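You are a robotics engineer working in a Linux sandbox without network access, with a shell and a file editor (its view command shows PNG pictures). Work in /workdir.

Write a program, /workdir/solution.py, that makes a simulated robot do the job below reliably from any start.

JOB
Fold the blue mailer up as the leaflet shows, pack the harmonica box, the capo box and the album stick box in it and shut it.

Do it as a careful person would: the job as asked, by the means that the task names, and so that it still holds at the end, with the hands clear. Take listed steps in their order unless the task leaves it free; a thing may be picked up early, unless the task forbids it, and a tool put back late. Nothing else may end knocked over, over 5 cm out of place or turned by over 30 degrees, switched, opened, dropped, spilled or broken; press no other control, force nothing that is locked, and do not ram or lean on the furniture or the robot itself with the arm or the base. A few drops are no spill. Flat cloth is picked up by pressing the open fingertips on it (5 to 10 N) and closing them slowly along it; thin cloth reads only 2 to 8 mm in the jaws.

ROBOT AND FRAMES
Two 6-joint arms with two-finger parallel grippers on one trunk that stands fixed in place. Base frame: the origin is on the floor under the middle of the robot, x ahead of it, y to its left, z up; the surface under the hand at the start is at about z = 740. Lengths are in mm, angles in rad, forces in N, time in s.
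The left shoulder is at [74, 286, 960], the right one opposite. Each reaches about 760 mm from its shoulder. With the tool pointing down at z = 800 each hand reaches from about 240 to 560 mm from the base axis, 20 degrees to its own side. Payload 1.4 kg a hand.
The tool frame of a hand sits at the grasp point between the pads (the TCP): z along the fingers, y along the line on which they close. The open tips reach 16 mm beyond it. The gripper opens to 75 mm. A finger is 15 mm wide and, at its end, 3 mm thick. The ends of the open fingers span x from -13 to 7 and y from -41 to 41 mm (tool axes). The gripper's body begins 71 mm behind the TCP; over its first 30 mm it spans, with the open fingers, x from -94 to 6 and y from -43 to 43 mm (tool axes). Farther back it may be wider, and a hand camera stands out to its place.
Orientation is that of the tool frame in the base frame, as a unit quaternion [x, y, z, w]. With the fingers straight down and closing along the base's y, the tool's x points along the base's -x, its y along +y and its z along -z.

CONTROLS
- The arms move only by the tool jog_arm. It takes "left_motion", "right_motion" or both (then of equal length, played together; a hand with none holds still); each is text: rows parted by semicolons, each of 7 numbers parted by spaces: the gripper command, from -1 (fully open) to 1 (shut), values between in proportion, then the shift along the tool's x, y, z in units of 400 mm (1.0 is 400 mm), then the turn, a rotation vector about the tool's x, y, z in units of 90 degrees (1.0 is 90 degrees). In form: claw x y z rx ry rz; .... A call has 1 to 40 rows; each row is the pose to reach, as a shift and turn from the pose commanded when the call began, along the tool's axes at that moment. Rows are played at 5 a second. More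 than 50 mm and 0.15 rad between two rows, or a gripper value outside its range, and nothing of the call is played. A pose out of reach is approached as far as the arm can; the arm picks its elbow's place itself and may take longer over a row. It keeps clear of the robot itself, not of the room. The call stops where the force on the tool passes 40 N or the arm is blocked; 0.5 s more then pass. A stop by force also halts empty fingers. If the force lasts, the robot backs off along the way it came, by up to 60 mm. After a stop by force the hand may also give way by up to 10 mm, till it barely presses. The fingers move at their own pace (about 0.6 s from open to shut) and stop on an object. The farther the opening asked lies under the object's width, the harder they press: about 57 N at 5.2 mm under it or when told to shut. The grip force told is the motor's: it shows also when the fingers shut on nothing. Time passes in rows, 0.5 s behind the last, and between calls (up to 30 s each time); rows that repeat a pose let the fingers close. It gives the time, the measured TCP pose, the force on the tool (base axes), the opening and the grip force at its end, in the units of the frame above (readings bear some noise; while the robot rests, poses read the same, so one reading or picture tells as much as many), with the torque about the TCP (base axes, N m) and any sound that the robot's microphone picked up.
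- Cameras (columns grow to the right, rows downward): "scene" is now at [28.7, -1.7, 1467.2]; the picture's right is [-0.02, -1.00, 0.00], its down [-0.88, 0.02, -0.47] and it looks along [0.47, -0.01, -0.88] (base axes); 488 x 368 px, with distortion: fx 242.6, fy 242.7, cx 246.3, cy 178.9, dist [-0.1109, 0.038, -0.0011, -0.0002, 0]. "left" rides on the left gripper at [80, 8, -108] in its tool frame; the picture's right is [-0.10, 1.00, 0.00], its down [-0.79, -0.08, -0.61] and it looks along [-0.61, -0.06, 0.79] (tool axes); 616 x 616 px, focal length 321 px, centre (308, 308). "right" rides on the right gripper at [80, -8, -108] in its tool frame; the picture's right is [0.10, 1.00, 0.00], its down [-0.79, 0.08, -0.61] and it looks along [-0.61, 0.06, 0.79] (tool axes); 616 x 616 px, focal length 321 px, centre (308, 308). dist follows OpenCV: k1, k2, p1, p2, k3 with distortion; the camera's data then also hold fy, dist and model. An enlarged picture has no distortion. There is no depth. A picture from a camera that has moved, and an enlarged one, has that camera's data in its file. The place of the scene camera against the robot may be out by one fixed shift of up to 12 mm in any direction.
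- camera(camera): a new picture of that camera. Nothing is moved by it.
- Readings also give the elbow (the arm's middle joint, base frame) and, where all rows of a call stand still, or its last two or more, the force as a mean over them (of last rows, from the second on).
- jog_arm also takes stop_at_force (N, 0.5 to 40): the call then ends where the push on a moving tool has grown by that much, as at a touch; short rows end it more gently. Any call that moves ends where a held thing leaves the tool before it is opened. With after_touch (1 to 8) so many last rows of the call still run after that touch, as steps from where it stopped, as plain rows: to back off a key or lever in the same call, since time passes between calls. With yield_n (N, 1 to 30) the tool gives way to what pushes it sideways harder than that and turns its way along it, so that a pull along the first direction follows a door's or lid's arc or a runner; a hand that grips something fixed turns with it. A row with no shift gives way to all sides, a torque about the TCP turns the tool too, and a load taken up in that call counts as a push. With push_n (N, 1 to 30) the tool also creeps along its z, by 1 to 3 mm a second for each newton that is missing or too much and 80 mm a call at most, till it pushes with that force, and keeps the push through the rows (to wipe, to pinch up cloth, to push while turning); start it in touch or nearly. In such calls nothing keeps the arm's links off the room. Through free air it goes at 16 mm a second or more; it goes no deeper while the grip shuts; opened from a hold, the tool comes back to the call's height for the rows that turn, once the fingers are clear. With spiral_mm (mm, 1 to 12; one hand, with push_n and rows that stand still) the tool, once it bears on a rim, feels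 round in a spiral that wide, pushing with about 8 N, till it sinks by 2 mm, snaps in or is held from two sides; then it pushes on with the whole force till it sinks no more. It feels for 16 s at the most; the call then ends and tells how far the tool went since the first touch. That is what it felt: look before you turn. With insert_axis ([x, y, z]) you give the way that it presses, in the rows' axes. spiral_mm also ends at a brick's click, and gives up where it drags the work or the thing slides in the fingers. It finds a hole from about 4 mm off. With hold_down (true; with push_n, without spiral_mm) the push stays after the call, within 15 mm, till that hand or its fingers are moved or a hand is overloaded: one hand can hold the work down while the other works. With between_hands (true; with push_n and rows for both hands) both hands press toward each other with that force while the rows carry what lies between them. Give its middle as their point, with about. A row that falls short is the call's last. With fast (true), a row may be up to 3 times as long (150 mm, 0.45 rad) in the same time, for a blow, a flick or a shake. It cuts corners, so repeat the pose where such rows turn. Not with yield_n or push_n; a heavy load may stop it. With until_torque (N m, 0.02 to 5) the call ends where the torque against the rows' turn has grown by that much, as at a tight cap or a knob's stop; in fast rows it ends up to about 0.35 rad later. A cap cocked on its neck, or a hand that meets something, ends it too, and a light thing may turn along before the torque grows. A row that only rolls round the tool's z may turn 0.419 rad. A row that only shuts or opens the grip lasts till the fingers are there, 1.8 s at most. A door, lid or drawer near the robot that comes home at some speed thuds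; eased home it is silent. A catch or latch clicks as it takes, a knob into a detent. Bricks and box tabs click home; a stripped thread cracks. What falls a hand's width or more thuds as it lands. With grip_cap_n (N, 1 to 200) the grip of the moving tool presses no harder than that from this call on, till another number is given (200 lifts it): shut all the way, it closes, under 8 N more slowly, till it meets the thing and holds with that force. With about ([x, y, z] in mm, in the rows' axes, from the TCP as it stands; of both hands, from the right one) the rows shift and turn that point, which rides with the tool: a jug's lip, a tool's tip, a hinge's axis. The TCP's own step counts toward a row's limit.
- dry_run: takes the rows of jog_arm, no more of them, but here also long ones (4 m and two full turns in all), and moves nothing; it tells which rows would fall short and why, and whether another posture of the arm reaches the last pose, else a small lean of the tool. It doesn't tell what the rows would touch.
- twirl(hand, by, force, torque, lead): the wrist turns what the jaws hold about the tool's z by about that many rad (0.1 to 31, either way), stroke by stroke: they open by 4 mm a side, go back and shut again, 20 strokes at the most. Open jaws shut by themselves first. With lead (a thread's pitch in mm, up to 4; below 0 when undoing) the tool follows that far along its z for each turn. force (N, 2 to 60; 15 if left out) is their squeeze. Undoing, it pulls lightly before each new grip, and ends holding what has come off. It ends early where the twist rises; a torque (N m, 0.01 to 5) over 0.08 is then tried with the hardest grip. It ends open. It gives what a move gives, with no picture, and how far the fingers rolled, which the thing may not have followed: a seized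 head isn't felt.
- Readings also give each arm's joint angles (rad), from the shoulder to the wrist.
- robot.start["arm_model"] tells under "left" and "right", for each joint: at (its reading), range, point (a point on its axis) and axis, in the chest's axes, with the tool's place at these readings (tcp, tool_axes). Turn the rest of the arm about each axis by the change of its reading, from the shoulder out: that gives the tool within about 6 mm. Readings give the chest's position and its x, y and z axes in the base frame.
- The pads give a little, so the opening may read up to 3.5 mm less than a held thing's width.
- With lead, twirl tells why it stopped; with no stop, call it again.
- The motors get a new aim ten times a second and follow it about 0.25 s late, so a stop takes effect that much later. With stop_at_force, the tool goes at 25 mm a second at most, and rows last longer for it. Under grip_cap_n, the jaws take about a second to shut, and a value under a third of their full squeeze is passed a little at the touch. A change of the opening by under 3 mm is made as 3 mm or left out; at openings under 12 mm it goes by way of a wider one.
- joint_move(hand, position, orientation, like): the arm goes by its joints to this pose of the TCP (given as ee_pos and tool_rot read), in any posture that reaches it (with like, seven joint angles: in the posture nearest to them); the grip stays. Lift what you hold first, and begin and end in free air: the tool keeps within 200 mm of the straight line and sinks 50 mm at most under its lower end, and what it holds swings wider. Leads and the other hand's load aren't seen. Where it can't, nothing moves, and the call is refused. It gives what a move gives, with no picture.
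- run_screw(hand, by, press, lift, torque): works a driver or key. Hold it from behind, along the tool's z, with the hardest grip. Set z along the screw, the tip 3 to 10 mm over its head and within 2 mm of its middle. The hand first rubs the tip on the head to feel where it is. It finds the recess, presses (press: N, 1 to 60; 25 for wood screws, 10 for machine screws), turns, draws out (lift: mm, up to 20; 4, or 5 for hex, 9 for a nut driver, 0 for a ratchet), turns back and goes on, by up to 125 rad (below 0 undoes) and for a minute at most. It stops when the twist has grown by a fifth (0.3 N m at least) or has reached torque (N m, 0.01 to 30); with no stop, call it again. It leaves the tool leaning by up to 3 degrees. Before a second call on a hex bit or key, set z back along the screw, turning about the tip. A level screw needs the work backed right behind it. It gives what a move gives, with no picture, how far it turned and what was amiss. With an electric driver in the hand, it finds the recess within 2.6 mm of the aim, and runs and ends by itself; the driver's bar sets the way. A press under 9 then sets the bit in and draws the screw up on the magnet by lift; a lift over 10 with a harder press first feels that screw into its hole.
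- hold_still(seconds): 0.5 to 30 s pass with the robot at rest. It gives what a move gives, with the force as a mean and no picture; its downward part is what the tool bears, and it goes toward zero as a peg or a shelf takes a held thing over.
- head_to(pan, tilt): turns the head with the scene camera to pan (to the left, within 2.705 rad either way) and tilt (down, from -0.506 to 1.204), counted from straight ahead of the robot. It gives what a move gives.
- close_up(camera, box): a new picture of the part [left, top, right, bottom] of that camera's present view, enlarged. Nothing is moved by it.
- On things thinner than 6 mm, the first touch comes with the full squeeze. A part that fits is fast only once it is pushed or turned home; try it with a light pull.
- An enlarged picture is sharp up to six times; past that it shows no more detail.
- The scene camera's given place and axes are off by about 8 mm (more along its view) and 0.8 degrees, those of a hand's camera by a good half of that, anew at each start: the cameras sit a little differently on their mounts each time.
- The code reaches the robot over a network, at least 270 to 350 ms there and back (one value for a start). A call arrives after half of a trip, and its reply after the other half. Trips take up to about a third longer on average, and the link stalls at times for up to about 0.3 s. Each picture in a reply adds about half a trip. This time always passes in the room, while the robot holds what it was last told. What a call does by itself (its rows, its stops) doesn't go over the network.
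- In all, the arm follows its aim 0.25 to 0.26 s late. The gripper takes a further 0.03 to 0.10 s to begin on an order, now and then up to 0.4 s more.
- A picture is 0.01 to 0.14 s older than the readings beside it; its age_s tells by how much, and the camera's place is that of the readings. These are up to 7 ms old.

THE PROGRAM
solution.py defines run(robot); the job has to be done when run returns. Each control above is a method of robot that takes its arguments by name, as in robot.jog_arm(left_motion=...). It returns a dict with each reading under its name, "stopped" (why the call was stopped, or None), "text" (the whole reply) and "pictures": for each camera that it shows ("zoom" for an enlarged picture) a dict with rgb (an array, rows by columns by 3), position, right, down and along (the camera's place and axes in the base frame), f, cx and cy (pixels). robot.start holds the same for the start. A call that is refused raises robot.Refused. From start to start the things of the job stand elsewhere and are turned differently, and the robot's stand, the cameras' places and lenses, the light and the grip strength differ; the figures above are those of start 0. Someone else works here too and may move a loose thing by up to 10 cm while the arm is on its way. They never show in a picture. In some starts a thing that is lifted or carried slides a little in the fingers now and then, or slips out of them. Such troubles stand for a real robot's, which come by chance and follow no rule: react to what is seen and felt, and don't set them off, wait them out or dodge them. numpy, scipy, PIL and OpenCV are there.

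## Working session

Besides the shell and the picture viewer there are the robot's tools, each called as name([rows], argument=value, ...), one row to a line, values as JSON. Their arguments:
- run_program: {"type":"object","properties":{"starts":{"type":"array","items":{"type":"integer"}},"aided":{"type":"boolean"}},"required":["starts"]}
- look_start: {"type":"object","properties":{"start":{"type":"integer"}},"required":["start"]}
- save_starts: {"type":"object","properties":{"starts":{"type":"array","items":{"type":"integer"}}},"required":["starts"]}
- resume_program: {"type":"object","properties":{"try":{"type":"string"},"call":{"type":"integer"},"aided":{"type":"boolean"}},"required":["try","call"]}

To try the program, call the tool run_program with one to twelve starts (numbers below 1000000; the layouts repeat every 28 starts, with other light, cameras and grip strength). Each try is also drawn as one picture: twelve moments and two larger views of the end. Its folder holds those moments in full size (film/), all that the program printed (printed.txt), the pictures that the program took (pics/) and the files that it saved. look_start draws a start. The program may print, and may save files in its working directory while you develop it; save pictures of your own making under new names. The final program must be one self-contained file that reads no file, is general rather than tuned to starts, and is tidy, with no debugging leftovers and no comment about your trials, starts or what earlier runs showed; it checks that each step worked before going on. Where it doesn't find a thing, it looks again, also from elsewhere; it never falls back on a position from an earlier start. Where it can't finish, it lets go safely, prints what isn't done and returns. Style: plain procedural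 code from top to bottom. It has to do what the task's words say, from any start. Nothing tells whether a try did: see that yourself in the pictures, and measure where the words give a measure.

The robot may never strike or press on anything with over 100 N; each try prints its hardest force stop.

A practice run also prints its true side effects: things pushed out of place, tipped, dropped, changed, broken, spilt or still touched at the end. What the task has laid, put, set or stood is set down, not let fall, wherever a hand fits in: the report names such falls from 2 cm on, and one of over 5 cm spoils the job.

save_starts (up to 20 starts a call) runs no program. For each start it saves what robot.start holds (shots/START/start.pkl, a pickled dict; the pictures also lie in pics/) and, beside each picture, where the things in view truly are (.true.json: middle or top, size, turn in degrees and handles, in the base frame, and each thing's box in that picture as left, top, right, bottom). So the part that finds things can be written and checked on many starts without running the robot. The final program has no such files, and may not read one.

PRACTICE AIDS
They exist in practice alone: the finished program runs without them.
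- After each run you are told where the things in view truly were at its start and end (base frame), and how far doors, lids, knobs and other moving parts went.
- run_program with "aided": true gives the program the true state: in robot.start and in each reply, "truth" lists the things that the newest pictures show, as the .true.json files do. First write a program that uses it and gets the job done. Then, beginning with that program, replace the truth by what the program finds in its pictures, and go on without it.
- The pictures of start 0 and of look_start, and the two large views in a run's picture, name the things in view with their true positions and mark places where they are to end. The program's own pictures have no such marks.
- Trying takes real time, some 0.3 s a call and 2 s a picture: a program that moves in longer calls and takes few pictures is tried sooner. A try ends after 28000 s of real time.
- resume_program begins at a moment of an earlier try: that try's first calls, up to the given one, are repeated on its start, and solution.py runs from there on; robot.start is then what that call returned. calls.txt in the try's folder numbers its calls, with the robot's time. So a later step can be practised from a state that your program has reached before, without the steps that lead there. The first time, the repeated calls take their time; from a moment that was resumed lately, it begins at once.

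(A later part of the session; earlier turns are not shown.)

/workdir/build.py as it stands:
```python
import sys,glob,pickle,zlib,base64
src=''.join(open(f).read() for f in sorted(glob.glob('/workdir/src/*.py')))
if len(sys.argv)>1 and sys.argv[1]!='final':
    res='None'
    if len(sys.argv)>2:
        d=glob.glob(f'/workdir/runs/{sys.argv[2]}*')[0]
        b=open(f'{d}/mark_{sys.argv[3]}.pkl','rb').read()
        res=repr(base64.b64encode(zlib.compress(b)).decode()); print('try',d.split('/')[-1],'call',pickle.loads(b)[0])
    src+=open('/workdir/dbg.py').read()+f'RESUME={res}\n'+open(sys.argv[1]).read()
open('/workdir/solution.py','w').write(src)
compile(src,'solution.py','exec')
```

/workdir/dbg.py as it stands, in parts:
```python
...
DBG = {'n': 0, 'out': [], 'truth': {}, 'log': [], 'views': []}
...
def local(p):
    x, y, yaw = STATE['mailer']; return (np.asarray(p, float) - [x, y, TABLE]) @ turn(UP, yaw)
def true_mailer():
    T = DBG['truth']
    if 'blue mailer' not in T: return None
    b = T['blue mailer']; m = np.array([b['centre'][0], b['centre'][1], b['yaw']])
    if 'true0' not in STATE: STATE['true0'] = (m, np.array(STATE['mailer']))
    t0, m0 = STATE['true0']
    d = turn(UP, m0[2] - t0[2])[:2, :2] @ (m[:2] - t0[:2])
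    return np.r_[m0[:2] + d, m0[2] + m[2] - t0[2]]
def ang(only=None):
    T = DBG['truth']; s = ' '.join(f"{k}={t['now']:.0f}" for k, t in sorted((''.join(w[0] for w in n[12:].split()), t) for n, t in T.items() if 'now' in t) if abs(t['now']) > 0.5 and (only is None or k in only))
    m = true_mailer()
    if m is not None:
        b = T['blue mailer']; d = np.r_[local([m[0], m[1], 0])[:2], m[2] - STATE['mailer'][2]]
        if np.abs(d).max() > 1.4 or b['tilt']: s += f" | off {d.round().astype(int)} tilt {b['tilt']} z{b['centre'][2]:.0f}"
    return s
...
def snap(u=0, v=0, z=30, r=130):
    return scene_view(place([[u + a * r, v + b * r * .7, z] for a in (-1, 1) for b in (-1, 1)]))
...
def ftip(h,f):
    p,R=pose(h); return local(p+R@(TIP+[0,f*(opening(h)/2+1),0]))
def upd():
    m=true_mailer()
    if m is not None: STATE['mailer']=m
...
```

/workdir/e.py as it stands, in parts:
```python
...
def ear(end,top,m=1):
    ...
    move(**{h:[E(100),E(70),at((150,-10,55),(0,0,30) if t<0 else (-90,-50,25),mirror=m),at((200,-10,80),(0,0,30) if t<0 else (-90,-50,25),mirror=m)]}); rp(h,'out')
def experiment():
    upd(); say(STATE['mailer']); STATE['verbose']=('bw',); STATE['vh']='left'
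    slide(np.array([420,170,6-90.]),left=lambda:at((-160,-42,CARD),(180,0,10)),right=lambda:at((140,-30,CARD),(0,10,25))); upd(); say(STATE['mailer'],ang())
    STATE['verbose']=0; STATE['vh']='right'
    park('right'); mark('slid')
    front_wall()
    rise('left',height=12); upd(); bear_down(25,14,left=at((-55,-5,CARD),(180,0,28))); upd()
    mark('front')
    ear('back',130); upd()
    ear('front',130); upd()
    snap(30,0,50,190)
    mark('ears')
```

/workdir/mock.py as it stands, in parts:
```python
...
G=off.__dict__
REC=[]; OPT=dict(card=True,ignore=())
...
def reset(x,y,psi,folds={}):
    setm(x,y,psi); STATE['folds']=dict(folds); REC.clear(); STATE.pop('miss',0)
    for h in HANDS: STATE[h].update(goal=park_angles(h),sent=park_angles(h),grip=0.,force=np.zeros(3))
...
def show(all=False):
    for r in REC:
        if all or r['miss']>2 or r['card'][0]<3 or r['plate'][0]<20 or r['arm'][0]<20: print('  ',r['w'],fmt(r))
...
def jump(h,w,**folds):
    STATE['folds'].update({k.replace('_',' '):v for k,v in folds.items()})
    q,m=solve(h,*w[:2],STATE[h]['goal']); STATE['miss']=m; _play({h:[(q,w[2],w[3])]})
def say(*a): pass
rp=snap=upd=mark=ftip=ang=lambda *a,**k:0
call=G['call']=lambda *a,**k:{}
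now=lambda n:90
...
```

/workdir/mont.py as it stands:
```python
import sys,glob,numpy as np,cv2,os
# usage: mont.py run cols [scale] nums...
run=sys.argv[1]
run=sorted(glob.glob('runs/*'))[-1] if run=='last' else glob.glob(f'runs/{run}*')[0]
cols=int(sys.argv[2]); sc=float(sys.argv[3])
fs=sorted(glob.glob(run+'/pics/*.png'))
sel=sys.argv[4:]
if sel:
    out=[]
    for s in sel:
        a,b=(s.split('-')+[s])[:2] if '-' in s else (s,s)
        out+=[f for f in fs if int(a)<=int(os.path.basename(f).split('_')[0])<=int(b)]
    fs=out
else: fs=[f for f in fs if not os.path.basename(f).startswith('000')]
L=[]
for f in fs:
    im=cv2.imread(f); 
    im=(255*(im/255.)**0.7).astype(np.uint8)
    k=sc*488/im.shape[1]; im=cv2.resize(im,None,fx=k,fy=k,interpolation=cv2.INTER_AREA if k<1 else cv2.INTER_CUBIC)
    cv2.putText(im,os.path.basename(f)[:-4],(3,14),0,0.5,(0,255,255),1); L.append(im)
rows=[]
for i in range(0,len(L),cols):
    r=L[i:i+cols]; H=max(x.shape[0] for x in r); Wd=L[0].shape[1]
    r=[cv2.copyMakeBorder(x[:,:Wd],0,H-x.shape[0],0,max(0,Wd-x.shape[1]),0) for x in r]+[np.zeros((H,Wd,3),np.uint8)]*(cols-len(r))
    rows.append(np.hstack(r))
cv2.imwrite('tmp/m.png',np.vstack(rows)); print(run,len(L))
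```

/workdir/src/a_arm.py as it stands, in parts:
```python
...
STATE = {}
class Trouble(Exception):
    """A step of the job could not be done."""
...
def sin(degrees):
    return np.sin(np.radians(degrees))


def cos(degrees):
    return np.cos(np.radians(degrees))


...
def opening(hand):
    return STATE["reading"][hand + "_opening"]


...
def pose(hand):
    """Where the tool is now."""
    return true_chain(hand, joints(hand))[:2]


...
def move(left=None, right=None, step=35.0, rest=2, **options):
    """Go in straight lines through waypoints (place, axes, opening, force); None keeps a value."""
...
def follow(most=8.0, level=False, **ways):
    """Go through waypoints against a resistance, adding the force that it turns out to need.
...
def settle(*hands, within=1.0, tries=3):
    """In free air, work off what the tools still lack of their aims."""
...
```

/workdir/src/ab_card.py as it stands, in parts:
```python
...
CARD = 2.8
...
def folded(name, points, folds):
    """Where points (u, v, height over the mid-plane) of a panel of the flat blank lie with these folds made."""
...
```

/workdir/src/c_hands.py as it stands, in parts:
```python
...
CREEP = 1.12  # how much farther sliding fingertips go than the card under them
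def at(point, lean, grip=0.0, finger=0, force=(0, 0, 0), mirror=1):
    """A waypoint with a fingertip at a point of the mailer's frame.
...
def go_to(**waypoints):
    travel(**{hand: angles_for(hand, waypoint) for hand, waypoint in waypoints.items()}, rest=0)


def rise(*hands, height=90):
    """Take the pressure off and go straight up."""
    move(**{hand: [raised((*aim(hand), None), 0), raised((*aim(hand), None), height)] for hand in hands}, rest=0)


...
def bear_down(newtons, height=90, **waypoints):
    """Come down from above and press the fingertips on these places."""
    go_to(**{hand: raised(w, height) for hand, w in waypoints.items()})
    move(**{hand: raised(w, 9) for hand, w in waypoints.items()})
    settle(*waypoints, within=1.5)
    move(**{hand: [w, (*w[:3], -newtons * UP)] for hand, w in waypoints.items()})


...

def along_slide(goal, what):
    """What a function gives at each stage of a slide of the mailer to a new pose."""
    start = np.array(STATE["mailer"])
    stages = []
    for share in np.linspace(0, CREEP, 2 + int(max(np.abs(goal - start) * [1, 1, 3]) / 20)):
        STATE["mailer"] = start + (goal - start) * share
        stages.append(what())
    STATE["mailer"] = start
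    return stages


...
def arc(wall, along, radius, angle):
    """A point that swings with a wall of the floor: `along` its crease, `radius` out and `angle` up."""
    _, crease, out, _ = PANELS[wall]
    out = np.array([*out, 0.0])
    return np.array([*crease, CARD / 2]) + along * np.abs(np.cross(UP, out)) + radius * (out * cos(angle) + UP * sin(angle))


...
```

resume_program(try="029_start0", call=142, aided=true)

```text
start 0: the program ran to its end; ended at 531 s after 102 calls; force stops 1, the hardest at 40 N; side effects: none; picture: runs/032_start0/film.png
truly, at the start (base frame, mm): blue mailer middle [405.0, 129.0, 741.0], turned -77.0 degrees; harmonica box middle [435.0, -346.0, 756.0], turned 162.0 degrees; blue mailer inside top [409.0, 130.0, 743.0], turned -77.0 degrees; capo box middle [457.0, -277.0, 756.0], turned 162.0 degrees; album stick box middle [479.0, -209.0, 756.0], turned 162.0 degrees; blue mailer front wall middle [312.0, 107.0, 741.0], turned to 0.0 degrees (shut 90.0, open 0.0); blue mailer right front ear middle [342.0, -15.0, 741.0], turned to -0.0 degrees (shut 90.0, open 0.0); order board middle [457.0, -277.0, 744.0], turned 162.0 degrees; blue mailer right inner wall middle [455.0, -84.0, 741.0], turned to 0.0 degrees (shut 90.0, open 0.0); blue mailer right wall top middle [446.0, -46.0, 741.0], turned to 0.0 degrees (shut 90.0, open 0.0); blue mailer left front ear middle [284.0, 231.0, 741.0], turned to -0.0 degrees (shut 90.0, open 0.0); blue mailer right outer wall middle [437.0, -7.0, 741.0], turned to -0.0 degrees (shut 90.0, open 0.0); blue mailer left outer wall middle [373.0, 265.0, 741.0], turned to -0.0 degrees (shut 90.0, open 0.0); blue mailer back wall middle [498.0, 151.0, 741.0], turned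 to -0.0 degrees (shut 90.0, open 0.0); blue mailer right back ear middle [525.0, 28.0, 741.0], turned to 0.0 degrees (shut 90.0, open 0.0); blue mailer left wall top middle [364.0, 304.0, 741.0], turned to 0.0 degrees (shut 90.0, open 0.0)
truly, at the end (base frame, mm): blue mailer middle [548.0, -40.0, 751.0], turned -120.0 degrees; harmonica box middle [434.0, -350.0, 756.0], turned 161.0 degrees; blue mailer inside top [551.0, -42.0, 752.0], turned -120.0 degrees; capo box middle [456.0, -282.0, 756.0], turned 162.0 degrees; album stick box middle [399.0, -194.0, 756.0], turned 140.0 degrees; blue mailer right inner wall middle [441.0, -227.0, 774.0], turned to 20.9 degrees (shut 90.0, open 0.0); blue mailer left front ear middle [537.0, 112.0, 778.0], turned to -15.2 degrees (shut 90.0, open 0.0); blue mailer right wall top middle [458.0, -195.0, 759.0], turned to 0.2 degrees (shut 90.0, open 0.0); order board middle [456.0, -282.0, 744.0], turned 161.0 degrees; blue mailer front wall middle [478.0, 2.0, 786.0], turned to 45.3 degrees (shut 90.0, open 0.0); blue mailer right front ear middle [415.0, -108.0, 788.0], turned to -1.2 degrees (shut 90.0, open 0.0); blue mailer right outer wall middle [478.0, -161.0, 756.0], turned to 2.1 degrees (shut 90.0, open 0.0); blue mailer right back ear middle [551.0, -188.0, 778.0], turned to -0.6 degrees (shut 90.0, open 0.0); blue mailer left outer wall middle [618.0, 81.0, 748.0], turned to 1.6 degrees (shut 90.0, open 0.0); blue mailer left wall top middle [639.0, 115.0, 748.0], turned to 1.0 degrees (shut 90.0, open 0.0); blue mailer right lid wing middle [600.0, -205.0, 858.0], turned to -1.5 degrees (shut 90.0, open 0.0)
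truly, parts that move: blue mailer front wall turns from 90 (shut) to 0 (open) degrees: 0 at the start, 0 to 78.4 on the way, 45.3 at the end; blue mailer right front ear turns from 90 (shut) to 0 (open) degrees: -0 at the start, -5.6 to 1.1 on the way, -1.2 at the end; blue mailer right inner wall turns from 90 (shut) to 0 (open) degrees: 0 at the start, 0 to 20.9 on the way, 20.9 at the end; blue mailer right wall top turns from 90 (shut) to 0 (open) degrees: 0 at the start, -0.1 to 0.2 on the way, 0.2 at the end; blue mailer left front ear turns from 90 (shut) to 0 (open) degrees: -0 at the start, -21.8 to -0 on the way, -15.2 at the end; blue mailer right outer wall turns from 90 (shut) to 0 (open) degrees: -0 at the start, -0 to 2.1 on the way, 2.1 at the end; blue mailer left outer wall turns from 90 (shut) to 0 (open) degrees: -0 at the start, -0.7 to 2.2 on the way, 1.6 at the end; blue mailer back wall turns from 90 (shut) to 0 (open) degrees: -0 at the start, -0 to 73.3 on the way, 64.8 at the end
```

```bash
cd /workdir; cat $(ls -d runs/* | tail -1)/out.txt; python3 mont.py last 3 0.9
```

```text
[143] [363.1 182.9 -68. ]
[150]     l tip [-159  -39    2] lack [ 8 32  1] ff [  1.1   4.4 -10. ] op 0  | off [1 2 0] tilt 0 z742
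[150]     r tip [147 -30   2] lack [1 4 1] ff [  4.2   1.7 -10. ] op 0 
[151]     l tip [-128   64    3] lack [-12 -36   0] ff [  1.7   7.2 -10. ] op 0  | off [20 31 -9] tilt 0 z742
[151]     r tip [164 -21   2] lack [-8 -1  0] ff [  4.    2.7 -10. ] op 0 
[152]     l tip [-122   79    2] lack [ -6 -16   0] ff [  1.    3.9 -10. ] op 0  | off [21 33 -9] tilt 0 z741
[152]     r tip [165 -19   2] lack [-4  1  0] ff [  2.6   3.3 -10. ] op 0 
[153]   >> the left forearm leant on something, up to 5 N
[153]     l tip [-121   80    2] lack [ -6 -17   1] ff [  0.5   2.5 -10. ] op 0  | off [21 33 -9] tilt 0 z741
[153]     r tip [166 -19   1] lack [-4  1  1] ff [  2.1   3.5 -10. ] op 0 
[153] before rise l tip [-121.4   79.8    2.1] err [ 6.5 16.8 -0.7] F [-1 -4  4] op 0  | lbe=-1 liw=18 llw=24 rbe=-1 rfe=1 riw=17 | off [21 33 -9] tilt 0 z741
[153] before rise r tip [165.7 -19.2   1.5] err [ 4.5 -1.3 -1.3] F [-3 -1  6] op 0  | lbe=-1 liw=18 llw=24 rbe=-1 rfe=1 riw=17 | off [21 33 -9] tilt 0 z741
[154]   >> the left forearm leant on something, up to 5 N
[154] [401.3 176.2 -77. ] lbe=-1 liw=18 llw=24 rbe=-1 rfe=1 riw=17 rlw=-1
[155] MARK slid
[160] l tip [-54.5 -16.6  -2.5] err [-4.5 -6.6 -5.3] F [ 0 -1 28] op 0  | bw=73 fw=15 lbe=-1 liw=18 llw=24 rbe=-1
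[166] under [  49.9 -124.6    3.7] r tip [  52.6 -104.3   15.4] err [-2.3 -2.4 -1.4] F [ 1 -2  1] op 45  | bw=73 fw=15 lbe=-1 liw=18 llw=24 rfe=1
[167]     r tip [  52 -100   30] lack [ 3  2 -5] ff [0.  0.2 0.8] op 45 fw=26
[168]     r tip [ 53 -95  39] lack [ 2  2 -2] ff [-0.4  1.7  0.2] op 45 fw=33
[169]     r tip [ 53 -88  47] lack [2 3 0] ff [-0.5  3.2  0.1] op 46 fw=41
[170]     r tip [ 52 -76  60] lack [ 3 -2 -4] ff [-0.4  4.7  0.1] op 46 fw=54
[171]     r tip [ 54 -67  65] lack [ 1 -1 -1] ff [-0.3  5.3 -0.8] op 46 fw=64
[172]     r tip [ 54 -58  66] lack [ 1 -1  2] ff [-0.3  5.5 -1.5] op 46 fw=72
[173]     r tip [ 55 -51  67] lack [0 0 3] ff [ 0.1  5.1 -1.3] op 46 fw=78
[174]     r tip [ 54 -51  67] lack [1 0 3] ff [ 0.5  4.6 -0.6] op 46 fw=78
[175] r tip [ 53.8 -50.6  67.9] err [-1.   0.3 -2. ] F [ 0 -5  0] op 46  | bw=73 fw=78 lbe=-1 llw=24 rbe=-1 rfe=1
[176]   >> stopped in row 7 (left hand): the force on the tool passed its limit at 40 N (the readings are from after the stop); the commanded pose is now the measured one
[176]   >> STOP stopped in row 7 (left hand): the force on the tool passed its limit at 40 N (the readings are from after the stop); the commanded pose is now the measured one
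[177] out r tip [ 58.6 -96.   42.7] err [ 0.5 -0.2 -0. ] F [ 0 -2  0] op 3  | bw=73 fw=51 lbe=-1 liw=18 llw=24 rfe=1 | off [ 1  1 -2] tilt 0 z741
[177] before rise l tip [-50.   -8.9   4.2] err [-0.   1.1  1.4] F [-1  0  4] op 0  | bw=73 fw=51 lbe=-1 liw=18 llw=24 rfe=1 | off [ 1  1 -2] tilt 0 z741
[188] under r tip [ 47.4 -94.9  34.8] err [-4.6 18.4 19.8] F [ 3  0 14] op 3  | bw=72 fw=45 lbe=-1 liw=18 llw=24 rfe=1 | off [  7  18 -10] tilt 0 z742
[189]     r tip [ 48 -94  42] lack [  4 -12 -14] ff [0.  0.3 0.5] op 3 fw=51 | off [  9  12 -10] tilt 0 z742
[190]     r tip [ 49 -90  45] lack [ 3 -7 -6] ff [-0.1  0.7  0.6] op 3 fw=51 | off [  9  13 -10] tilt 1 z743
[191]     r tip [ 52 -89  45] lack [0 3 3] ff [0.4 1.3 1.1] op 3 fw=50 | off [10 15 -9] tilt 1 z744
[192]     r tip [ 53 -81  46] lack [-1  5  7] ff [0.4 2.6 0.7] op 3 fw=47 | off [10 23 -8] tilt 2 z745
[193]     r tip [ 53 -72  44] lack [-1  8 11] ff [0.5 3.3 0.2] op 3 fw=43 | off [ 9 34 -8] tilt 2 z746
[194]     r tip [ 53 -60  42] lack [-1  7 13] ff [0.8 3.8 0.2] op 3 fw=40 | off [ 9 47 -8] tilt 2 z746
[195]     r tip [ 53 -48  41] lack [-1  5 11] ff [1.2 3.7 0.5] op 3 fw=38 | off [12 62 -8] tilt 2 z746
[196]     r tip [ 57 -32  40] lack [-5  0  8] ff [1.6 3.2 0.7] op 3 fw=37 | off [15 78 -9] tilt 2 z746
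[197]     r tip [ 56 -26  37] lack [-4  2  5] ff [1.7 2.  1.1] op 3 fw=36 | off [14 85 -9] tilt 2 z745
[198]     r tip [ 51 -21  36] lack [1 2 2] ff [1.3 1.9 0.8] op 3 fw=36 | off [ 9 90 -8] tilt 1 z744
[199]     r tip [ 50 -18  33] lack [2 2 0] ff [1.3 2.  0.5] op 3 fw=36 | off [ 7 93 -8] tilt 0 z742
[200]     r tip [ 50 -18  33] lack [2 2 1] ff [1.4 2.3 0.5] op 3 fw=36 | off [ 7 93 -8] tilt 0 z742
[202] r tip [ 49.7 -16.8  33.1] err [-2.3 -1.  -0.8] F [ 2 -5  1] op 3  | bw=72 fw=36 lbe=-1 liw=18 low=1 rfe=1 riw=17 | off [ 6 94 -8] tilt 0 z742
[203] away r tip [201.2 -71.  103.8] err [-18.8   9.   13.8] F [-5  2 -3] op 3  | bw=70 fw=50 liw=18 llw=24 low=-1 rfe=1 | off [138  -4   3] tilt 25 z767
[210] MARK front
[211]   >> stopped in row 14 (right hand): the held thing left the tool; the commanded pose is now the measured one
[211]   >> STOP stopped in row 14 (right hand): the held thing left the tool; the commanded pose is now the measured one
[216] behind ear r tip [141.8  77.8  37.6] err [0.1 1.3 2.6] F [-1 -3  1] op 0  | bw=60 fw=54 l=-1 lfe=-22 liw=18 low=2 lwt=1 rbe=-1 rfe=-1 row=2 | off [112  63 -13] tilt 13 z758
[217]     r tip [139  55  36] lack [ 3  4 -1] ff [-0.1 -0.7  0. ] op 0 bw=60 fw=51 rbe=-1 | off [115  53 -16] tilt 12 z758
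[218]     r tip [133  35  32] lack [ 5 10  3] ff [-0.7 -1.3 -0.2] op 0 bw=60 fw=51 rbe=-1 | off [117  46 -19] tilt 6 z755
[219]     r tip [128  31  38] lack [ 2  2 -3] ff [-0.9  0.3 -0.2] op 0 bw=61 fw=49 rbe=-1 | off [115  40 -21] tilt 4 z755
[220]     r tip [117  26  38] lack [ 1 -2 -3] ff [-1.2  1.3 -0.7] op 0 bw=61 fw=42 rbe=-1 | off [116  35 -26] tilt 4 z756
[221]     r tip [104  23  38] lack [ 0 -3 -3] ff [-1.2  1.9 -1.1] op 0 bw=62 fw=39 rbe=-1 | off [115  33 -31] tilt 3 z759
[222]     r tip [91 26 39] lack [-2 -5 -4] ff [-1.2  2.5 -1.5] op 0 bw=62 fw=39 rbe=-1 | off [110  35 -37] tilt 6 z761
[223]     r tip [80 28 30] lack [-4 -1  5] ff [-1.1  2.8 -1.8] op 0 bw=63 fw=39 rbe=-1 | off [104  33 -41] tilt 10 z763
[224]     r tip [79 29 31] lack [-3 -1  4] ff [-1.2  2.2 -1. ] op 0 bw=63 fw=39 rbe=-1 | off [104  34 -41] tilt 10 z763
[227] out r tip [203.1  -6.2  86.6] err [3.1 3.8 6.6] F [ 0  0 -1] op 0  | bw=64 fw=44 l=-1 lfe=-15 rbe=-1 rfe=-1 riw=21 rlw=-2 row=2 | off [106  35 -41] tilt 11 z761
[232] behind ear r tip [141.9 -76.9  34. ] err [ 0.2 -0.4 -1. ] F [ 1 -1  1] op 0  | fw=45 lfe=-15 liw=18 low=2 lwt=1 rbe=-1 riw=21 row=2 | off [-22  10  -2] tilt 10 z759
[233]     r tip [140 -54  35] lack [ 2 -5  0] ff [-0.1  0.7  0. ] op 0 fw=45 | off [-23  14  -2] tilt 15 z762
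[234]     r tip [132 -36  39] lack [ 6 -9 -4] ff [-0.6  1.1  0.7] op 0 fw=45 | off [-33  26   0] tilt 17 z763
[235]     r tip [124 -31  37] lack [ 6 -1 -2] ff [-0.6 -0.   0.9] op 0 fw=45 | off [-40  31   0] tilt 15 z760
[236]     r tip [116 -27  35] lack [2 3 0] ff [-0.2 -0.7  1.1] op 0 fw=45 | off [-47  36   0] tilt 14 z759
[237]     r tip [104 -24  35] lack [0 4 0] ff [ 0.  -1.   1.1] op 0 bw=65 fw=45 | off [-53  39   0] tilt 10 z755
[238]     r tip [ 91 -27  33] lack [-2  6  2] ff [ 0.2 -1.3  0.9] op 0 bw=65 fw=45 | off [-53  39   0] tilt 7 z752
[239]     r tip [ 77 -32  34] lack [-1  5  1] ff [ 0.4 -1.3  0.9] op 0 bw=65 fw=45 rfe=-1 | off [-56  38   0] tilt 7 z751
[240]     r tip [ 78 -30  33] lack [-2  3  2] ff [ 0.4 -0.9  0.8] op 0 bw=65 fw=45 rfe=-1 | off [-56  38   0] tilt 7 z751
[243] out r tip [199.6 -10.2  85.8] err [-0.4 -0.2  5.8] F [-1  1 -1] op 0  | fw=45 lfe=-15 low=2 lwt=1 rbe=-1 rfe=-1 riw=21 rlw=-2 row=2 | off [-56  38   0] tilt 7 z751
[244] MARK ears
runs/032_start0 5
```

```bash
cd /workdir
cat >> src/c_hands.py <<'E'


def carry(hand, goal, hold):
    """Grip a panel as the function `hold` gives and move the mailer by it to a new pose."""
    way = along_slide(goal, hold, 1.0)
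    move(**{hand: (*way[0][:2], 8.0)})
    move(**{hand: (*way[0][:2], 0.0)}, rest=5, grip_cap_n=20)
    if not 0.8 < opening(hand) < 6:
        raise Trouble("the mailer was not gripped")
    move(**{hand: [(*w[:2], 0.0) for w in way[1:]]}, step=15)
    settle(hand, within=2)
    move(**{hand: (None, None, 30.0)}, rest=3, grip_cap_n=200)
    STATE["mailer"] = goal
E
python3 - <<'E'
s=open('src/c_hands.py').read()
s=s.replace("def along_slide(goal, what):","def along_slide(goal, what, beyond=CREEP):").replace("np.linspace(0, CREEP, 2 +","np.linspace(0, beyond, 2 +")
open('src/c_hands.py','w').write(s)
s=open('e.py').read()
a=s.index('def ear'); b=s.index('def experiment')
s='''def need(ok,what):
    if not ok: raise Trouble(what)
def front_wall():
    u=52
    bear_down(22,60,left=at((-40,18,CARD),(180,0,28))); upd(); rp('left')
    B=lambda p,a=0,F=0: at(p,(-8,np.interp(a,[50,110],[30,55]),32),np.interp(a,[60,110],[45,28]),1,force=F*np.array([0,sin(a),cos(a)]))
    go_to(right=at((u+20,-140,70),(0,10,32),45,1)); move(right=B((u,-140,7))); settle('right')
    move(right=[B((u,-140,5)),B((u,-122,5))],step=8); rp('right','under',ftip('right',1))
    STATE['verbose']=('fw',)
    A=lambda a,F=0,r=None: B(arc('front',u,r or np.interp(a,[0,30,60,100],[63,58,58,54]),a),a,F)
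    follow(right=[A(a,min(a/14,4)) for a in (12,24,36,48,60,72,84,96,108,120,130,138,143,143)])
    STATE['verbose']=0
    call('hold_still',seconds=8); snap(20,-40,40,170); rp('right')
    move(right=[A(125,2),A(110,1),A(90),A(78),A(78,0,95),at((150,-100,95),(0,10,40)),at((220,-80,95),(0,10,40))]); rp('right','away')
'''+s[a:b]+'''def experiment():
    upd(); say(STATE['mailer'])
    o=(-90,-52,8); I=lambda u,z,g=40: at((u,0,z),o,g,-1)
    go_to(right=I(275,70)); move(right=I(262,8)); settle('right'); move(right=[I(262,5),I(237,5)],step=10); rp('right','under',ftip('right',-1))
    H=lambda g=0: at((183.2+52*cos(34),0,1.4+52*sin(34)),o,g)
    move(right=H(20)); rp('right')
    carry('right',np.array([418,170,6-90.]),H); rp('right','carried')
    move(right=[at((262,0,55),o,30),at((275,0,80),o,30)]); upd(); say(STATE['mailer'],ang())
    mark('slid')
    front_wall(); need(now('front wall')>70 or now('front wall')==-99,'fw')
    rise('left',height=12); upd(); bear_down(22,14,left=at((-55,-5,CARD),(180,0,28))); upd()
    mark('front')
    ear('back',130); upd()
    ear('front',130); upd()
    snap(30,0,50,190)
    mark('ears')
'''
open('e.py','w').write(s)
E
cat > t.py <<'E'
from mock import *
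import mock
exec(open('e.py').read())
reset(363,183,22,{'back':83,'front':15,'left wing':27,'left inner':17,'right inner':16})
G['opening']=lambda h:3
_s=carry
def carry(*a):
    OPT['card']=False; _s(*a); OPT['card']=True
def mark(n):
    if n=='front': STATE['folds']['front']=87
OPT['ignore']=('front','right front ear','right back ear','right inner')
experiment(); show()
E
python3 t.py; python3 build.py e.py 029 back
```

```text
   front_wall:5 miss 0 | jm 0.3 4 | card -1.3 body flap | plate 167 tip | arm 267 body tip
   front_wall:5 miss 0 | jm 0.74 6 | card -1 body lid | plate 181 j5 | arm 255 body tip
   front_wall:5 miss 0 | jm 0.74 6 | card -1.3 body left wing | plate 150 j5* | arm 254 body tip
   experiment:37 miss 0 | jm 0.74 6 | card -1.3 body left wing | plate 155 j5* | arm 208 body body
try 029_start0 call 142
```

```bash
cd /workdir; python3 - <<'E'
s=open('e.py').read()
s=s.replace("    bear_down(22,60,left=at((-40,18,CARD),(180,0,28)))","    go_to(left=at((-110,-40,110),(180,0,28))); move(left=at((-40,-10,60),(180,0,28)),rest=0)\n    bear_down(22,20,left=at((-40,17,CARD),(180,0,28)))")
open('e.py','w').write(s)
E
python3 t.py; python3 build.py e.py 029 back
```

```text
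   front_wall:6 miss 0 | jm 0.74 6 | card 1.3 body lid | plate 179 j5 | arm 257 body tip
   front_wall:6 miss 0 | jm 0.74 6 | card -0.023 body lid | plate 180 j5 | arm 255 body tip
   front_wall:6 miss 0 | jm 0.74 6 | card -1.1 body back | plate 149 j5* | arm 254 body tip
   experiment:38 miss 0 | jm 0.74 6 | card -1.1 body back | plate 154 j5* | arm 208 body body
try 029_start0 call 142
```

resume_program(try="029_start0", call=142, aided=true)

```text
start 0: the program ran to its end; ended at 504 s after 84 calls; force stops 0; side effects: band mailer is still touched; picture: runs/033_start0/film.png
truly, at the start (base frame, mm): blue mailer middle [405.0, 129.0, 741.0], turned -77.0 degrees; harmonica box middle [435.0, -346.0, 756.0], turned 162.0 degrees; blue mailer inside top [409.0, 130.0, 743.0], turned -77.0 degrees; capo box middle [457.0, -277.0, 756.0], turned 162.0 degrees; album stick box middle [479.0, -209.0, 756.0], turned 162.0 degrees; blue mailer front wall middle [312.0, 107.0, 741.0], turned to 0.0 degrees (shut 90.0, open 0.0); blue mailer right front ear middle [342.0, -15.0, 741.0], turned to -0.0 degrees (shut 90.0, open 0.0); order board middle [457.0, -277.0, 744.0], turned 162.0 degrees; blue mailer right inner wall middle [455.0, -84.0, 741.0], turned to 0.0 degrees (shut 90.0, open 0.0); blue mailer right wall top middle [446.0, -46.0, 741.0], turned to 0.0 degrees (shut 90.0, open 0.0); blue mailer left front ear middle [284.0, 231.0, 741.0], turned to -0.0 degrees (shut 90.0, open 0.0); blue mailer right outer wall middle [437.0, -7.0, 741.0], turned to -0.0 degrees (shut 90.0, open 0.0); blue mailer left outer wall middle [373.0, 265.0, 741.0], turned to -0.0 degrees (shut 90.0, open 0.0); blue mailer back wall middle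 [498.0, 151.0, 741.0], turned to -0.0 degrees (shut 90.0, open 0.0); blue mailer right back ear middle [525.0, 28.0, 741.0], turned to 0.0 degrees (shut 90.0, open 0.0); blue mailer left wall top middle [364.0, 304.0, 741.0], turned to 0.0 degrees (shut 90.0, open 0.0)
truly, at the end (base frame, mm): blue mailer middle [437.0, 172.0, 741.0], turned -79.0 degrees; harmonica box middle [435.0, -346.0, 756.0], turned 162.0 degrees; blue mailer inside top [441.0, 173.0, 743.0], turned -79.0 degrees; capo box middle [457.0, -277.0, 756.0], turned 162.0 degrees; album stick box middle [479.0, -209.0, 756.0], turned 162.0 degrees; blue mailer left outer wall middle [412.0, 310.0, 742.0], turned to 0.3 degrees (shut 90.0, open 0.0); blue mailer front wall middle [376.0, 161.0, 778.0], turned to 84.1 degrees (shut 90.0, open 0.0); blue mailer right inner wall middle [477.0, -41.0, 756.0], turned to 21.7 degrees (shut 90.0, open 0.0); blue mailer left front ear middle [352.0, 285.0, 776.0], turned to -0.7 degrees (shut 90.0, open 0.0); blue mailer back wall middle [506.0, 185.0, 776.0], turned to 72.6 degrees (shut 90.0, open 0.0); blue mailer left back ear middle [483.0, 309.0, 775.0], turned to -0.7 degrees (shut 90.0, open 0.0); blue mailer right wall top middle [470.0, -5.0, 742.0], turned to 1.0 degrees (shut 90.0, open 0.0); blue mailer right front ear middle [399.0, 36.0, 777.0], turned to 1.2 degrees (shut 90.0, open 0.0); blue mailer right outer wall middle [463.0, 34.0, 741.0], turned to -0.0 degrees (shut 90.0, open 0.0); blue mailer left wall top middle [404.0, 349.0, 742.0], turned to -1.1 degrees (shut 90.0, open 0.0); blue mailer right back ear middle [529.0, 60.0, 775.0], turned to 0.1 degrees (shut 90.0, open 0.0)
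truly, parts that move: blue mailer front wall turns from 90 (shut) to 0 (open) degrees: 0 at the start, 0 to 141.6 on the way, 84.1 at the end; blue mailer right front ear turns from 90 (shut) to 0 (open) degrees: -0 at the start, -13.5 to 11.6 on the way, 1.2 at the end; blue mailer right inner wall turns from 90 (shut) to 0 (open) degrees: 0 at the start, 0 to 32.2 on the way, 21.7 at the end; blue mailer right wall top turns from 90 (shut) to 0 (open) degrees: 0 at the start, -0.1 to 4.8 on the way, 1 at the end; blue mailer left front ear turns from 90 (shut) to 0 (open) degrees: -0 at the start, -13.5 to -0 on the way, -0.7 at the end; blue mailer right outer wall turns from 90 (shut) to 0 (open) degrees: -0 at the start, -3.3 to 2.3 on the way, -0 at the end; blue mailer left outer wall turns from 90 (shut) to 0 (open) degrees: -0 at the start, -0 to 0.9 on the way, 0.3 at the end; blue mailer back wall turns from 90 (shut) to 0 (open) degrees: -0 at the start, -0 to 82.6 on the way, 72.6 at the end
```

```bash
cd /workdir; cat $(ls -d runs/* | tail -1)/out.txt; python3 mont.py last 3 0.9
```

```text
[143] [363.1 182.9 -68. ]
[149] under [236.7   0.2   5.5] r tip [223.8   0.1  22.1] err [-0.2  0.1  0.6] F [ 1  3 -1] op 40  | bw=83 fw=15 liw=17 llw=27 rbe=-1 rfe=1 riw=16 rlw=-1
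[150] r tip [226.8   1.   32.2] err [0.5 1.  1.7] F [ 0  0 -1] op 20  | bw=82 fw=15 liw=17 llw=27 rbe=-1 rfe=1 riw=22 rlw=-1 row=2 rwt=1 | off [-2  0  0] tilt 0 z742
[157] carried r tip [227.9   2.   28.8] err [ 1.6  2.  -1.7] F [ 0 -2  1] op 30  | bw=81 fw=15 l=1 liw=17 rbe=-1 rfe=1 riw=22 rlw=-1 row=1 rwt=1 | off [ 0 -1  1] tilt 0 z741
[158] [416.6 169.7 -83. ] bw=81 l=1 liw=17 llw=26 rbe=-1 rfe=1 riw=22 rlw=-1 row=1 rwt=1
[158] MARK slid
[166] l tip [-42.7  13.2   0.5] err [-2.7 -3.8 -2.3] F [-1 -1 25] op 0  | bw=72 fw=15 lbe=-1 liw=17 llw=26 lwt=-1 riw=22 rwt=1
[172] under [  49.6 -124.     3.7] r tip [  52.3 -104.    15.2] err [-2.5 -2.2 -1.5] F [ 2 -1  0] op 44  | bw=72 fw=15 lbe=-1 llw=26 lwt=-1 rfe=1 row=1 rwt=1
[173]     r tip [  52 -100   29] lack [ 3  1 -3] ff [-0.   0.2  0.8] op 45 fw=26
[174]     r tip [ 52 -94  38] lack [ 3  1 -1] ff [-0.   1.2  1. ] op 45 fw=34
[175]     r tip [ 52 -87  47] lack [3 1 0] ff [0.2 2.2 1.4] op 45 fw=42
[176]     r tip [ 53 -75  59] lack [ 2 -3 -3] ff [0.5 3.3 1.7] op 45 fw=56
[177]     r tip [ 54 -69  64] lack [1 1 1] ff [0.7 3.9 1.4] op 45 fw=61
[178]     r tip [ 55 -62  67] lack [0 2 2] ff [0.9 4.2 0.8] op 41 fw=71
[179]     r tip [ 54 -49  72] lack [ 0 -2 -1] ff [0.9 4.7 0.1] op 37 fw=88
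[180]     r tip [ 64 -43  57] lack [-10   1  11] ff [ 1.   4.2 -0.7] op 32 fw=97
[181]     r tip [ 58 -37  57] lack [-5  3  8] ff [ 0.4  3.7 -0.6] op 29 fw=108
[182]     r tip [ 56 -26  55] lack [-2  2  6] ff [-0.   3.8 -1. ] op 29 fw=120
[183]     r tip [ 55 -19  51] lack [-1  3  4] ff [-0.1  3.5 -1.1] op 29 fw=130
[184]     r tip [ 55 -15  47] lack [-2  5  3] ff [-0.4  3.6 -1.5] op 29 fw=136
[185]     r tip [ 54 -12  44] lack [-1  5  2] ff [-1.   4.7 -2.2] op 29 fw=140
[186]     r tip [ 54 -11  45] lack [-1  4  2] ff [-1.7  6.3 -2.9] op 29 fw=141
[188] r tip [54.7 -9.9 43.6] err [ 1.5 -2.5 -2.5] F [  4 -10   6] op 29  | bw=72 fw=142 lbe=-1 lfe=-14 lwt=-1 rbe=-1 rfe=-14 rwt=1 | off [0 2 1] tilt 0 z741
[189] away r tip [220.9 -79.   97.1] err [0.9 1.  2.1] F [0 2 0] op 0  | bw=72 fw=84 lbe=-1 lfe=-1 llw=26 lwt=-1 rfe=-1 riw=22 rwt=1 | off [0 2 1] tilt 0 z741
[193] MARK front
[198] behind ear r tip [149.5  82.8  31.5] err [ 7.7  6.3 -3.5] F [9 1 0] op 0  | bw=73 fw=84 lbe=-1 lfe=-1 lwt=-1 rbe=-4 riw=22 rlw=-1 rwt=1 | off [-1  2  1] tilt 0 z741
[199]     r tip [141  53  30] lack [1 6 5] ff [-0.1 -0.7  0. ] op 0 bw=73 fw=84 | off [-1  2  1] tilt 0 z741
[200]     r tip [133  35  35] lack [ 6 10  0] ff [-0.8 -1.3  0.4] op 0 bw=73 fw=84 | off [-1  2  1] tilt 0 z741
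[201]     r tip [126  31  38] lack [ 4  2 -3] ff [-1.   0.2  0.1] op 0 bw=73 fw=84 | off [-1  2  1] tilt 0 z741
[202]     r tip [116  27  40] lack [ 2 -3 -5] ff [-1.   1.1 -0.2] op 0 bw=73 fw=84 | off [-1  2  1] tilt 0 z741
[203]     r tip [105  23  39] lack [-1 -3 -4] ff [-0.8  1.4 -0.3] op 0 bw=73 fw=84 | off [-1  2  1] tilt 0 z741
[204]     r tip [93 25 34] lack [-3 -4  1] ff [-0.9  2.1 -0.8] op 0 bw=73 fw=84 | off [-1  2  1] tilt 0 z741
[205]     r tip [79 36 39] lack [-3 -9 -4] ff [-0.6  2.  -0.4] op 0 bw=73 fw=84 | off [-1  2  1] tilt 0 z741
[206]     r tip [77 35 40] lack [-1 -8 -5] ff [-0.5  0.9 -0.2] op 0 bw=73 fw=84 | off [-1  2  1] tilt 0 z741
[209] out r tip [202.2  -7.5  83.8] err [2.2 2.5 3.7] F [ 0  1 -1] op 0  | bw=73 fw=84 lbe=-1 lfe=-1 lwt=-1 rfe=-1 riw=22 rwt=1 | off [-1  2  1] tilt 0 z741
[214] behind ear r tip [143.4 -79.3  32.6] err [ 1.6 -2.7 -2.4] F [-1  2  0] op 0  | bw=73 fw=84 lbe=-1 lfe=-1 lwt=-1 rfe=-1 riw=22 rwt=1
[215]     r tip [140 -56  36] lack [ 3 -2 -1] ff [-0.1  0.7  0. ] op 0 bw=73 fw=96 rfe=5
[216]     r tip [138 -49  35] lack [0 4 0] ff [-0.7  1.5  0.2] op 0 bw=73 fw=100 rfe=12
[217]     r tip [133 -48  33] lack [-3 15  2] ff [-1.2  1.5 -0. ] op 0 bw=73 fw=103 rfe=12
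[218]     r tip [127 -45  31] lack [-9 21  4] ff [-2.1  2.5 -0.9] op 0 bw=73 fw=110 rfe=11 | off [0 0 1] tilt 1 z743
[219]     r tip [113 -46  29] lack [-9 26  6] ff [-3.3  3.4 -1.7] op 0 bw=73 fw=114 rfe=11 | off [-1  1  1] tilt 1 z743
[220]     r tip [ 98 -48  29] lack [-9 27  6] ff [-3.3  2.7 -1.5] op 0 bw=73 fw=113 rfe=8 | off [-1  2  1] tilt 1 z743
[221]     r tip [ 78 -49  29] lack [-2 21  6] ff [-3.1  2.1 -1.4] op 0 bw=73 fw=110 rfe=8 | off [-1  2  1] tilt 0 z742
[222]     r tip [ 74 -46  30] lack [ 2 19  5] ff [-2.7  2.4 -1.1] op 0 bw=73 fw=111 rfe=7 | off [-1  2  1] tilt 0 z742
[225] out r tip [199.4  -9.7  83.4] err [-0.6  0.3  3.4] F [-1  2  0] op 0  | bw=73 fw=84 lbe=-1 lfe=-1 lwt=-1 rfe=1 riw=22 rwt=1 | off [0 6 4] tilt 0 z741
[226] MARK ears
runs/033_start0 5
```

```bash
cd /workdir
cat >> dbg.py <<'E'
FN={'front wall':'front','back wall':'back','lid':'lid','tuck flap':'flap'}
for _s in ('left','right'):
    FN.update({f'{_s} front ear':f'{_s} front ear',f'{_s} back ear':f'{_s} back ear',f'{_s} outer wall':f'{_s} outer',f'{_s} wall top':f'{_s} top',f'{_s} inner wall':f'{_s} inner',f'{_s} lid wing':f'{_s} wing'})
_call2=call
def call(name,**kw):
    r=_call2(name,**kw)
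    for t in r.get('truth') or []:
        if 'now' in t and t['name'][12:] in FN: STATE.setdefault('seen',{})[FN[t['name'][12:]]]=t['now']
    return r
def upd():
    m=true_mailer()
    if m is not None: STATE['mailer']=m
    STATE['folds']=dict(STATE.get('seen',{}))
def need(ok,what):
    if not ok: raise Trouble(what)
def ang(only=None):
    T = DBG['truth']; s = ' '.join(f"{k}={t['now']:.0f}" for k, t in sorted((''.join(w[0] for w in n[12:].split()), t) for n, t in T.items() if 'now' in t) if (abs(t['now']) > 2.5 if only is None else k in only))
    m = true_mailer()
    if m is not None:
        b = T['blue mailer']; d = np.r_[local([m[0], m[1], 0])[:2], m[2] - STATE['mailer'][2]]
        if np.abs(d).max() > 1.9 or b['tilt']: s += f" | off {d.round().astype(int)} tilt {b['tilt']}"
    return s
E
cat > e.py <<'E'
def ear(end,top,m=1):
    t=-1 if end=='front' else 1
    h='right' if m>0 else 'left'
    name=f'{h} {end} ear'
    def E(a,r=45,F=0,lift=0):
        lean=(-90,-50,np.interp(a,[0,60,130],[12,27,38] if t>0 else [28,20,10]))
        off=np.interp(a,[20,90],[8,3])
        p=folded(name,[m*(100+r),t*(62+np.interp(a,[70,120],[8,14])),-off],{**STATE['folds'],name:a})*[m,1,1]
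        p[2]=max(p[2],10)+lift
        return at(p,lean,force=F*np.array([-sin(a),-t*cos(a),0]),mirror=m)
    go_to(**{h:E(-8,85,0,60)})
    move(**{h:[E(-10,75,0,6),E(-17,47)]}); settle(h); rp(h,'behind ear')
    STATE['verbose']=(end[0]+'w',h[0]+end[0]+'e')
    follow(5,**{h:[E(a,45,np.clip(a/8,0,4)) for a in (5,18,32,46,60,75,90,105,118,top,top)]}); STATE['verbose']=0
    call('hold_still',seconds=7); snap(60*m,0,50,150)
    move(**{h:[E(110,45,2),E(90),E(70),E(50,50,0,20),at((190,0,70),(-90,-50,20),mirror=m)]}); rp(h,'out')
def experiment():
    STATE['seen']={'back':72.5,'front':84}
    rise('left',height=12); upd(); bear_down(22,14,left=at((5,0,CARD),(180,0,30))); upd()
    ear('back',132); upd()
    ear('front',132); upd()
    snap(30,0,50,190)
    mark('ears')
E
cat > t.py <<'E'
from mock import *
import mock
exec(open('e.py').read())
reset(418,170,7,{'back':73,'front':84,'left wing':27,'left inner':17,'right inner':22})
jump('left',at((-55,-5,CARD),(180,0,28))); jump('right',at((220,-80,95),(0,10,40))); REC.clear()
OPT['ignore']=('right front ear','right back ear')
experiment(); show()
E
python3 t.py; python3 build.py e.py 033 front
```

```text
   follow:272 miss 0 | jm 0.81 5 | card -0.67 body right inner | plate 201 elb* | arm 120 body body
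   follow:272 miss 0 | jm 0.86 5 | card -0.7 body right inner | plate 183 cam* | arm 118 body* tip
   follow:272 miss 0 | jm 0.8 3 | card 2.8 body right inner | plate 67 cam | arm 117 body* tip
try 033_start0 call 193
```

```bash
cd /workdir; sed -i 's/lean=(-90,-50,/lean=(-90,-44,/' e.py; sed -i 's/experiment(); show()/experiment(); show(); print(fmt(total()))/' t.py; python3 t.py; python3 build.py e.py 033 front
```

```text
miss 0 | jm 0.62 3 | card 6 body right inner | plate 34 cam | arm 29 body body
try 033_start0 call 193
```

resume_program(try="033_start0", call=193, aided=true)

```text
start 0: the program ran to its end; ended at 517 s after 46 calls; force stops 0; side effects: band mailer is still touched; picture: runs/034_start0/film.png
truly, at the start (base frame, mm): blue mailer middle [405.0, 129.0, 741.0], turned -77.0 degrees; harmonica box middle [435.0, -346.0, 756.0], turned 162.0 degrees; blue mailer inside top [409.0, 130.0, 743.0], turned -77.0 degrees; capo box middle [457.0, -277.0, 756.0], turned 162.0 degrees; album stick box middle [479.0, -209.0, 756.0], turned 162.0 degrees; blue mailer front wall middle [312.0, 107.0, 741.0], turned to 0.0 degrees (shut 90.0, open 0.0); blue mailer right front ear middle [342.0, -15.0, 741.0], turned to -0.0 degrees (shut 90.0, open 0.0); order board middle [457.0, -277.0, 744.0], turned 162.0 degrees; blue mailer right inner wall middle [455.0, -84.0, 741.0], turned to 0.0 degrees (shut 90.0, open 0.0); blue mailer right wall top middle [446.0, -46.0, 741.0], turned to 0.0 degrees (shut 90.0, open 0.0); blue mailer left front ear middle [284.0, 231.0, 741.0], turned to -0.0 degrees (shut 90.0, open 0.0); blue mailer right outer wall middle [437.0, -7.0, 741.0], turned to -0.0 degrees (shut 90.0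, open 0.0); blue mailer left outer wall middle [373.0, 265.0, 741.0], turned to -0.0 degrees (shut 90.0, open 0.0); blue mailer back wall middle [498.0, 151.0, 741.0], turned to -0.0 degrees (shut 90.0, open 0.0); blue mailer right back ear middle [525.0, 28.0, 741.0], turned to 0.0 degrees (shut 90.0, open 0.0); blue mailer left wall top middle [364.0, 304.0, 741.0], turned to 0.0 degrees (shut 90.0, open 0.0)
truly, at the end (base frame, mm): blue mailer middle [429.0, 170.0, 741.0], turned -84.0 degrees; harmonica box middle [435.0, -346.0, 756.0], turned 162.0 degrees; blue mailer inside top [433.0, 170.0, 743.0], turned -84.0 degrees; capo box middle [457.0, -277.0, 756.0], turned 162.0 degrees; album stick box middle [479.0, -209.0, 756.0], turned 162.0 degrees; blue mailer front wall middle [363.0, 163.0, 777.0], turned to 77.9 degrees (shut 90.0, open 0.0); blue mailer right inner wall middle [452.0, -45.0, 756.0], turned to 22.0 degrees (shut 90.0, open 0.0); blue mailer back wall middle [502.0, 178.0, 775.0], turned to 66.6 degrees (shut 90.0, open 0.0); blue mailer right wall top middle [448.0, -9.0, 742.0], turned to 1.1 degrees (shut 90.0, open 0.0); blue mailer right outer wall middle [444.0, 31.0, 742.0], turned to 0.0 degrees (shut 90.0, open 0.0); blue mailer right front ear middle [400.0, 62.0, 781.0], turned to 81.3 degrees (shut 90.0, open 0.0); blue mailer right back ear middle [489.0, 70.0, 784.0], turned to 78.5 degrees (shut 90.0, open 0.0); blue mailer left outer wall middle [414.0, 309.0, 742.0], turned to 0.1 degrees (shut 90.0, open 0.0); blue mailer left front ear middle [349.0, 288.0, 776.0], turned to -0.7 degrees (shut 90.0, open 0.0); blue mailer right lid wing middle [552.0, 63.0, 861.0], turned to -1.2 degrees (shut 90.0, open 0.0);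 blue mailer left back ear middle [488.0, 303.0, 774.0], turned to -0.7 degrees (shut 90.0, open 0.0)
truly, parts that move: blue mailer front wall turns from 90 (shut) to 0 (open) degrees: 0 at the start, 0 to 141.6 on the way, 77.9 at the end; blue mailer right front ear turns from 90 (shut) to 0 (open) degrees: -0 at the start, -13.5 to 137.3 on the way, 81.3 at the end; blue mailer right inner wall turns from 90 (shut) to 0 (open) degrees: 0 at the start, 0 to 32.2 on the way, 22 at the end; blue mailer right wall top turns from 90 (shut) to 0 (open) degrees: 0 at the start, -0.1 to 4.8 on the way, 1.1 at the end; blue mailer left front ear turns from 90 (shut) to 0 (open) degrees: -0 at the start, -13.5 to -0 on the way, -0.7 at the end; blue mailer right outer wall turns from 90 (shut) to 0 (open) degrees: -0 at the start, -0 to 2.3 on the way, 0 at the end; blue mailer left outer wall turns from 90 (shut) to 0 (open) degrees: -0 at the start, -0 to 0.1 on the way, 0.1 at the end; blue mailer back wall turns from 90 (shut) to 0 (open) degrees: -0 at the start, -0 to 82.6 on the way, 66.6 at the end
```

```bash
cd /workdir; cat $(ls -d runs/* | tail -1)/out.txt; python3 mont.py last 3 0.9 250-400
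```

```text
[206] behind ear r tip [143.4  82.    8.5] err [ 0.8 -0.7 -1.5] F [0 0 0] op 0  | bw=72 fw=84 riw=22
[207]     r tip [146  65   7] lack [-1  1  3] ff [-0.1 -0.6  0. ] op 0 bw=72 rbe=9
[208]     r tip [145  47  10] lack [ 0 10  3] ff [-0.6 -2.2  0.4] op 0 bw=74 rbe=26
[209]     r tip [133  29  14] lack [ 9 17  3] ff [-2.4 -2.3  0.1] op 0 bw=75 rbe=50
[210]     r tip [131  32  21] lack [ 5  4 -1] ff [-2.3 -0.2  0. ] op 0 bw=75 rbe=52
[211]     r tip [125  29  27] lack [ 2 -2 -4] ff [-2.3  0.9  0. ] op 0 bw=75 rbe=62
[212]     r tip [114  28  31] lack [ 1 -5 -6] ff [-2.5  1.8 -0.3] op 0 bw=74 rbe=75
[213]     r tip [103  29  36] lack [ 0 -9 -8] ff [-2.6  2.4 -0.6] op 0 bw=74 rbe=91
[214]     r tip [94 30 32] lack [-3 -8 -2] ff [-2.5  2.8 -0.9] op 0 bw=74 rbe=105
[215]     r tip [80 34 38] lack [ 2 -9 -8] ff [-2.   2.6 -0.6] op 0 bw=73 rbe=122
[216]     r tip [77 39 32] lack [-5 -9 -3] ff [-1.1  2.5 -0.7] op 0 bw=68 rbe=130
[217]     r tip [74 38 33] lack [-2 -8 -4] ff [-1.3  1.5 -0.6] op 0 bw=67 rbe=132
[220] out r tip [192.9   0.5  70.7] err [2.9 0.6 0.7] F [ 0  2 -1] op 0  | bw=67 fw=84 rbe=78 riw=22
[224] behind ear r tip [143.3 -81.3  10.1] err [ 0.7  0.2 -0. ] F [ 0  0 -2] op 0  | bw=67 fw=84 rbe=78 riw=22
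[225]     r tip [143 -63  13] lack [ 3 -1 -1] ff [-0.1  0.6  0. ] op 0 fw=86 rfe=11
[226]     r tip [145 -46  15] lack [ 0 -8 -2] ff [0.1 1.8 0.4] op 0 fw=87 rfe=28
[227]     r tip [139 -27  25] lack [  3 -16 -11] ff [-1.   2.1  0.9] op 0 fw=87 rfe=48
[228]     r tip [132 -32  18] lack [ 3  0 -3] ff [-1.2  0.   0.7] op 0 fw=87 rfe=50
[229]     r tip [124 -28  15] lack [3 4 1] ff [-1.4 -0.7  0.4] op 0 fw=87 rfe=61
[230]     r tip [112 -26  15] lack [3 8 2] ff [-1.2 -1.4  0.6] op 0 fw=85 rfe=75
[231]     r tip [102 -24  16] lack [1 8 3] ff [-0.8 -1.8  0.7] op 0 fw=84 rfe=90
[232]     r tip [ 91 -24  19] lack [1 7 2] ff [-0.7 -2.1  0.8] op 0 fw=82 rfe=109
[233]     r tip [ 82 -27  19] lack [0 8 3] ff [-0.4 -2.2  0.7] op 0 fw=79 rfe=122
[234]     r tip [ 73 -32  21] lack [-1  6  1] ff [ 0.  -2.2  0.7] op 0 fw=78 rfe=136
[235]     r tip [ 72 -31  21] lack [0 6 0] ff [-0.4 -1.5  0.3] op 0 fw=78 rfe=136
[238] out r tip [193.3   5.4  74.8] err [3.3 5.4 4.8] F [ 0  0 -1] op 0  | bw=67 fw=78 rbe=78 rfe=81 riw=22
[239] MARK ears
runs/034_start0 3
```

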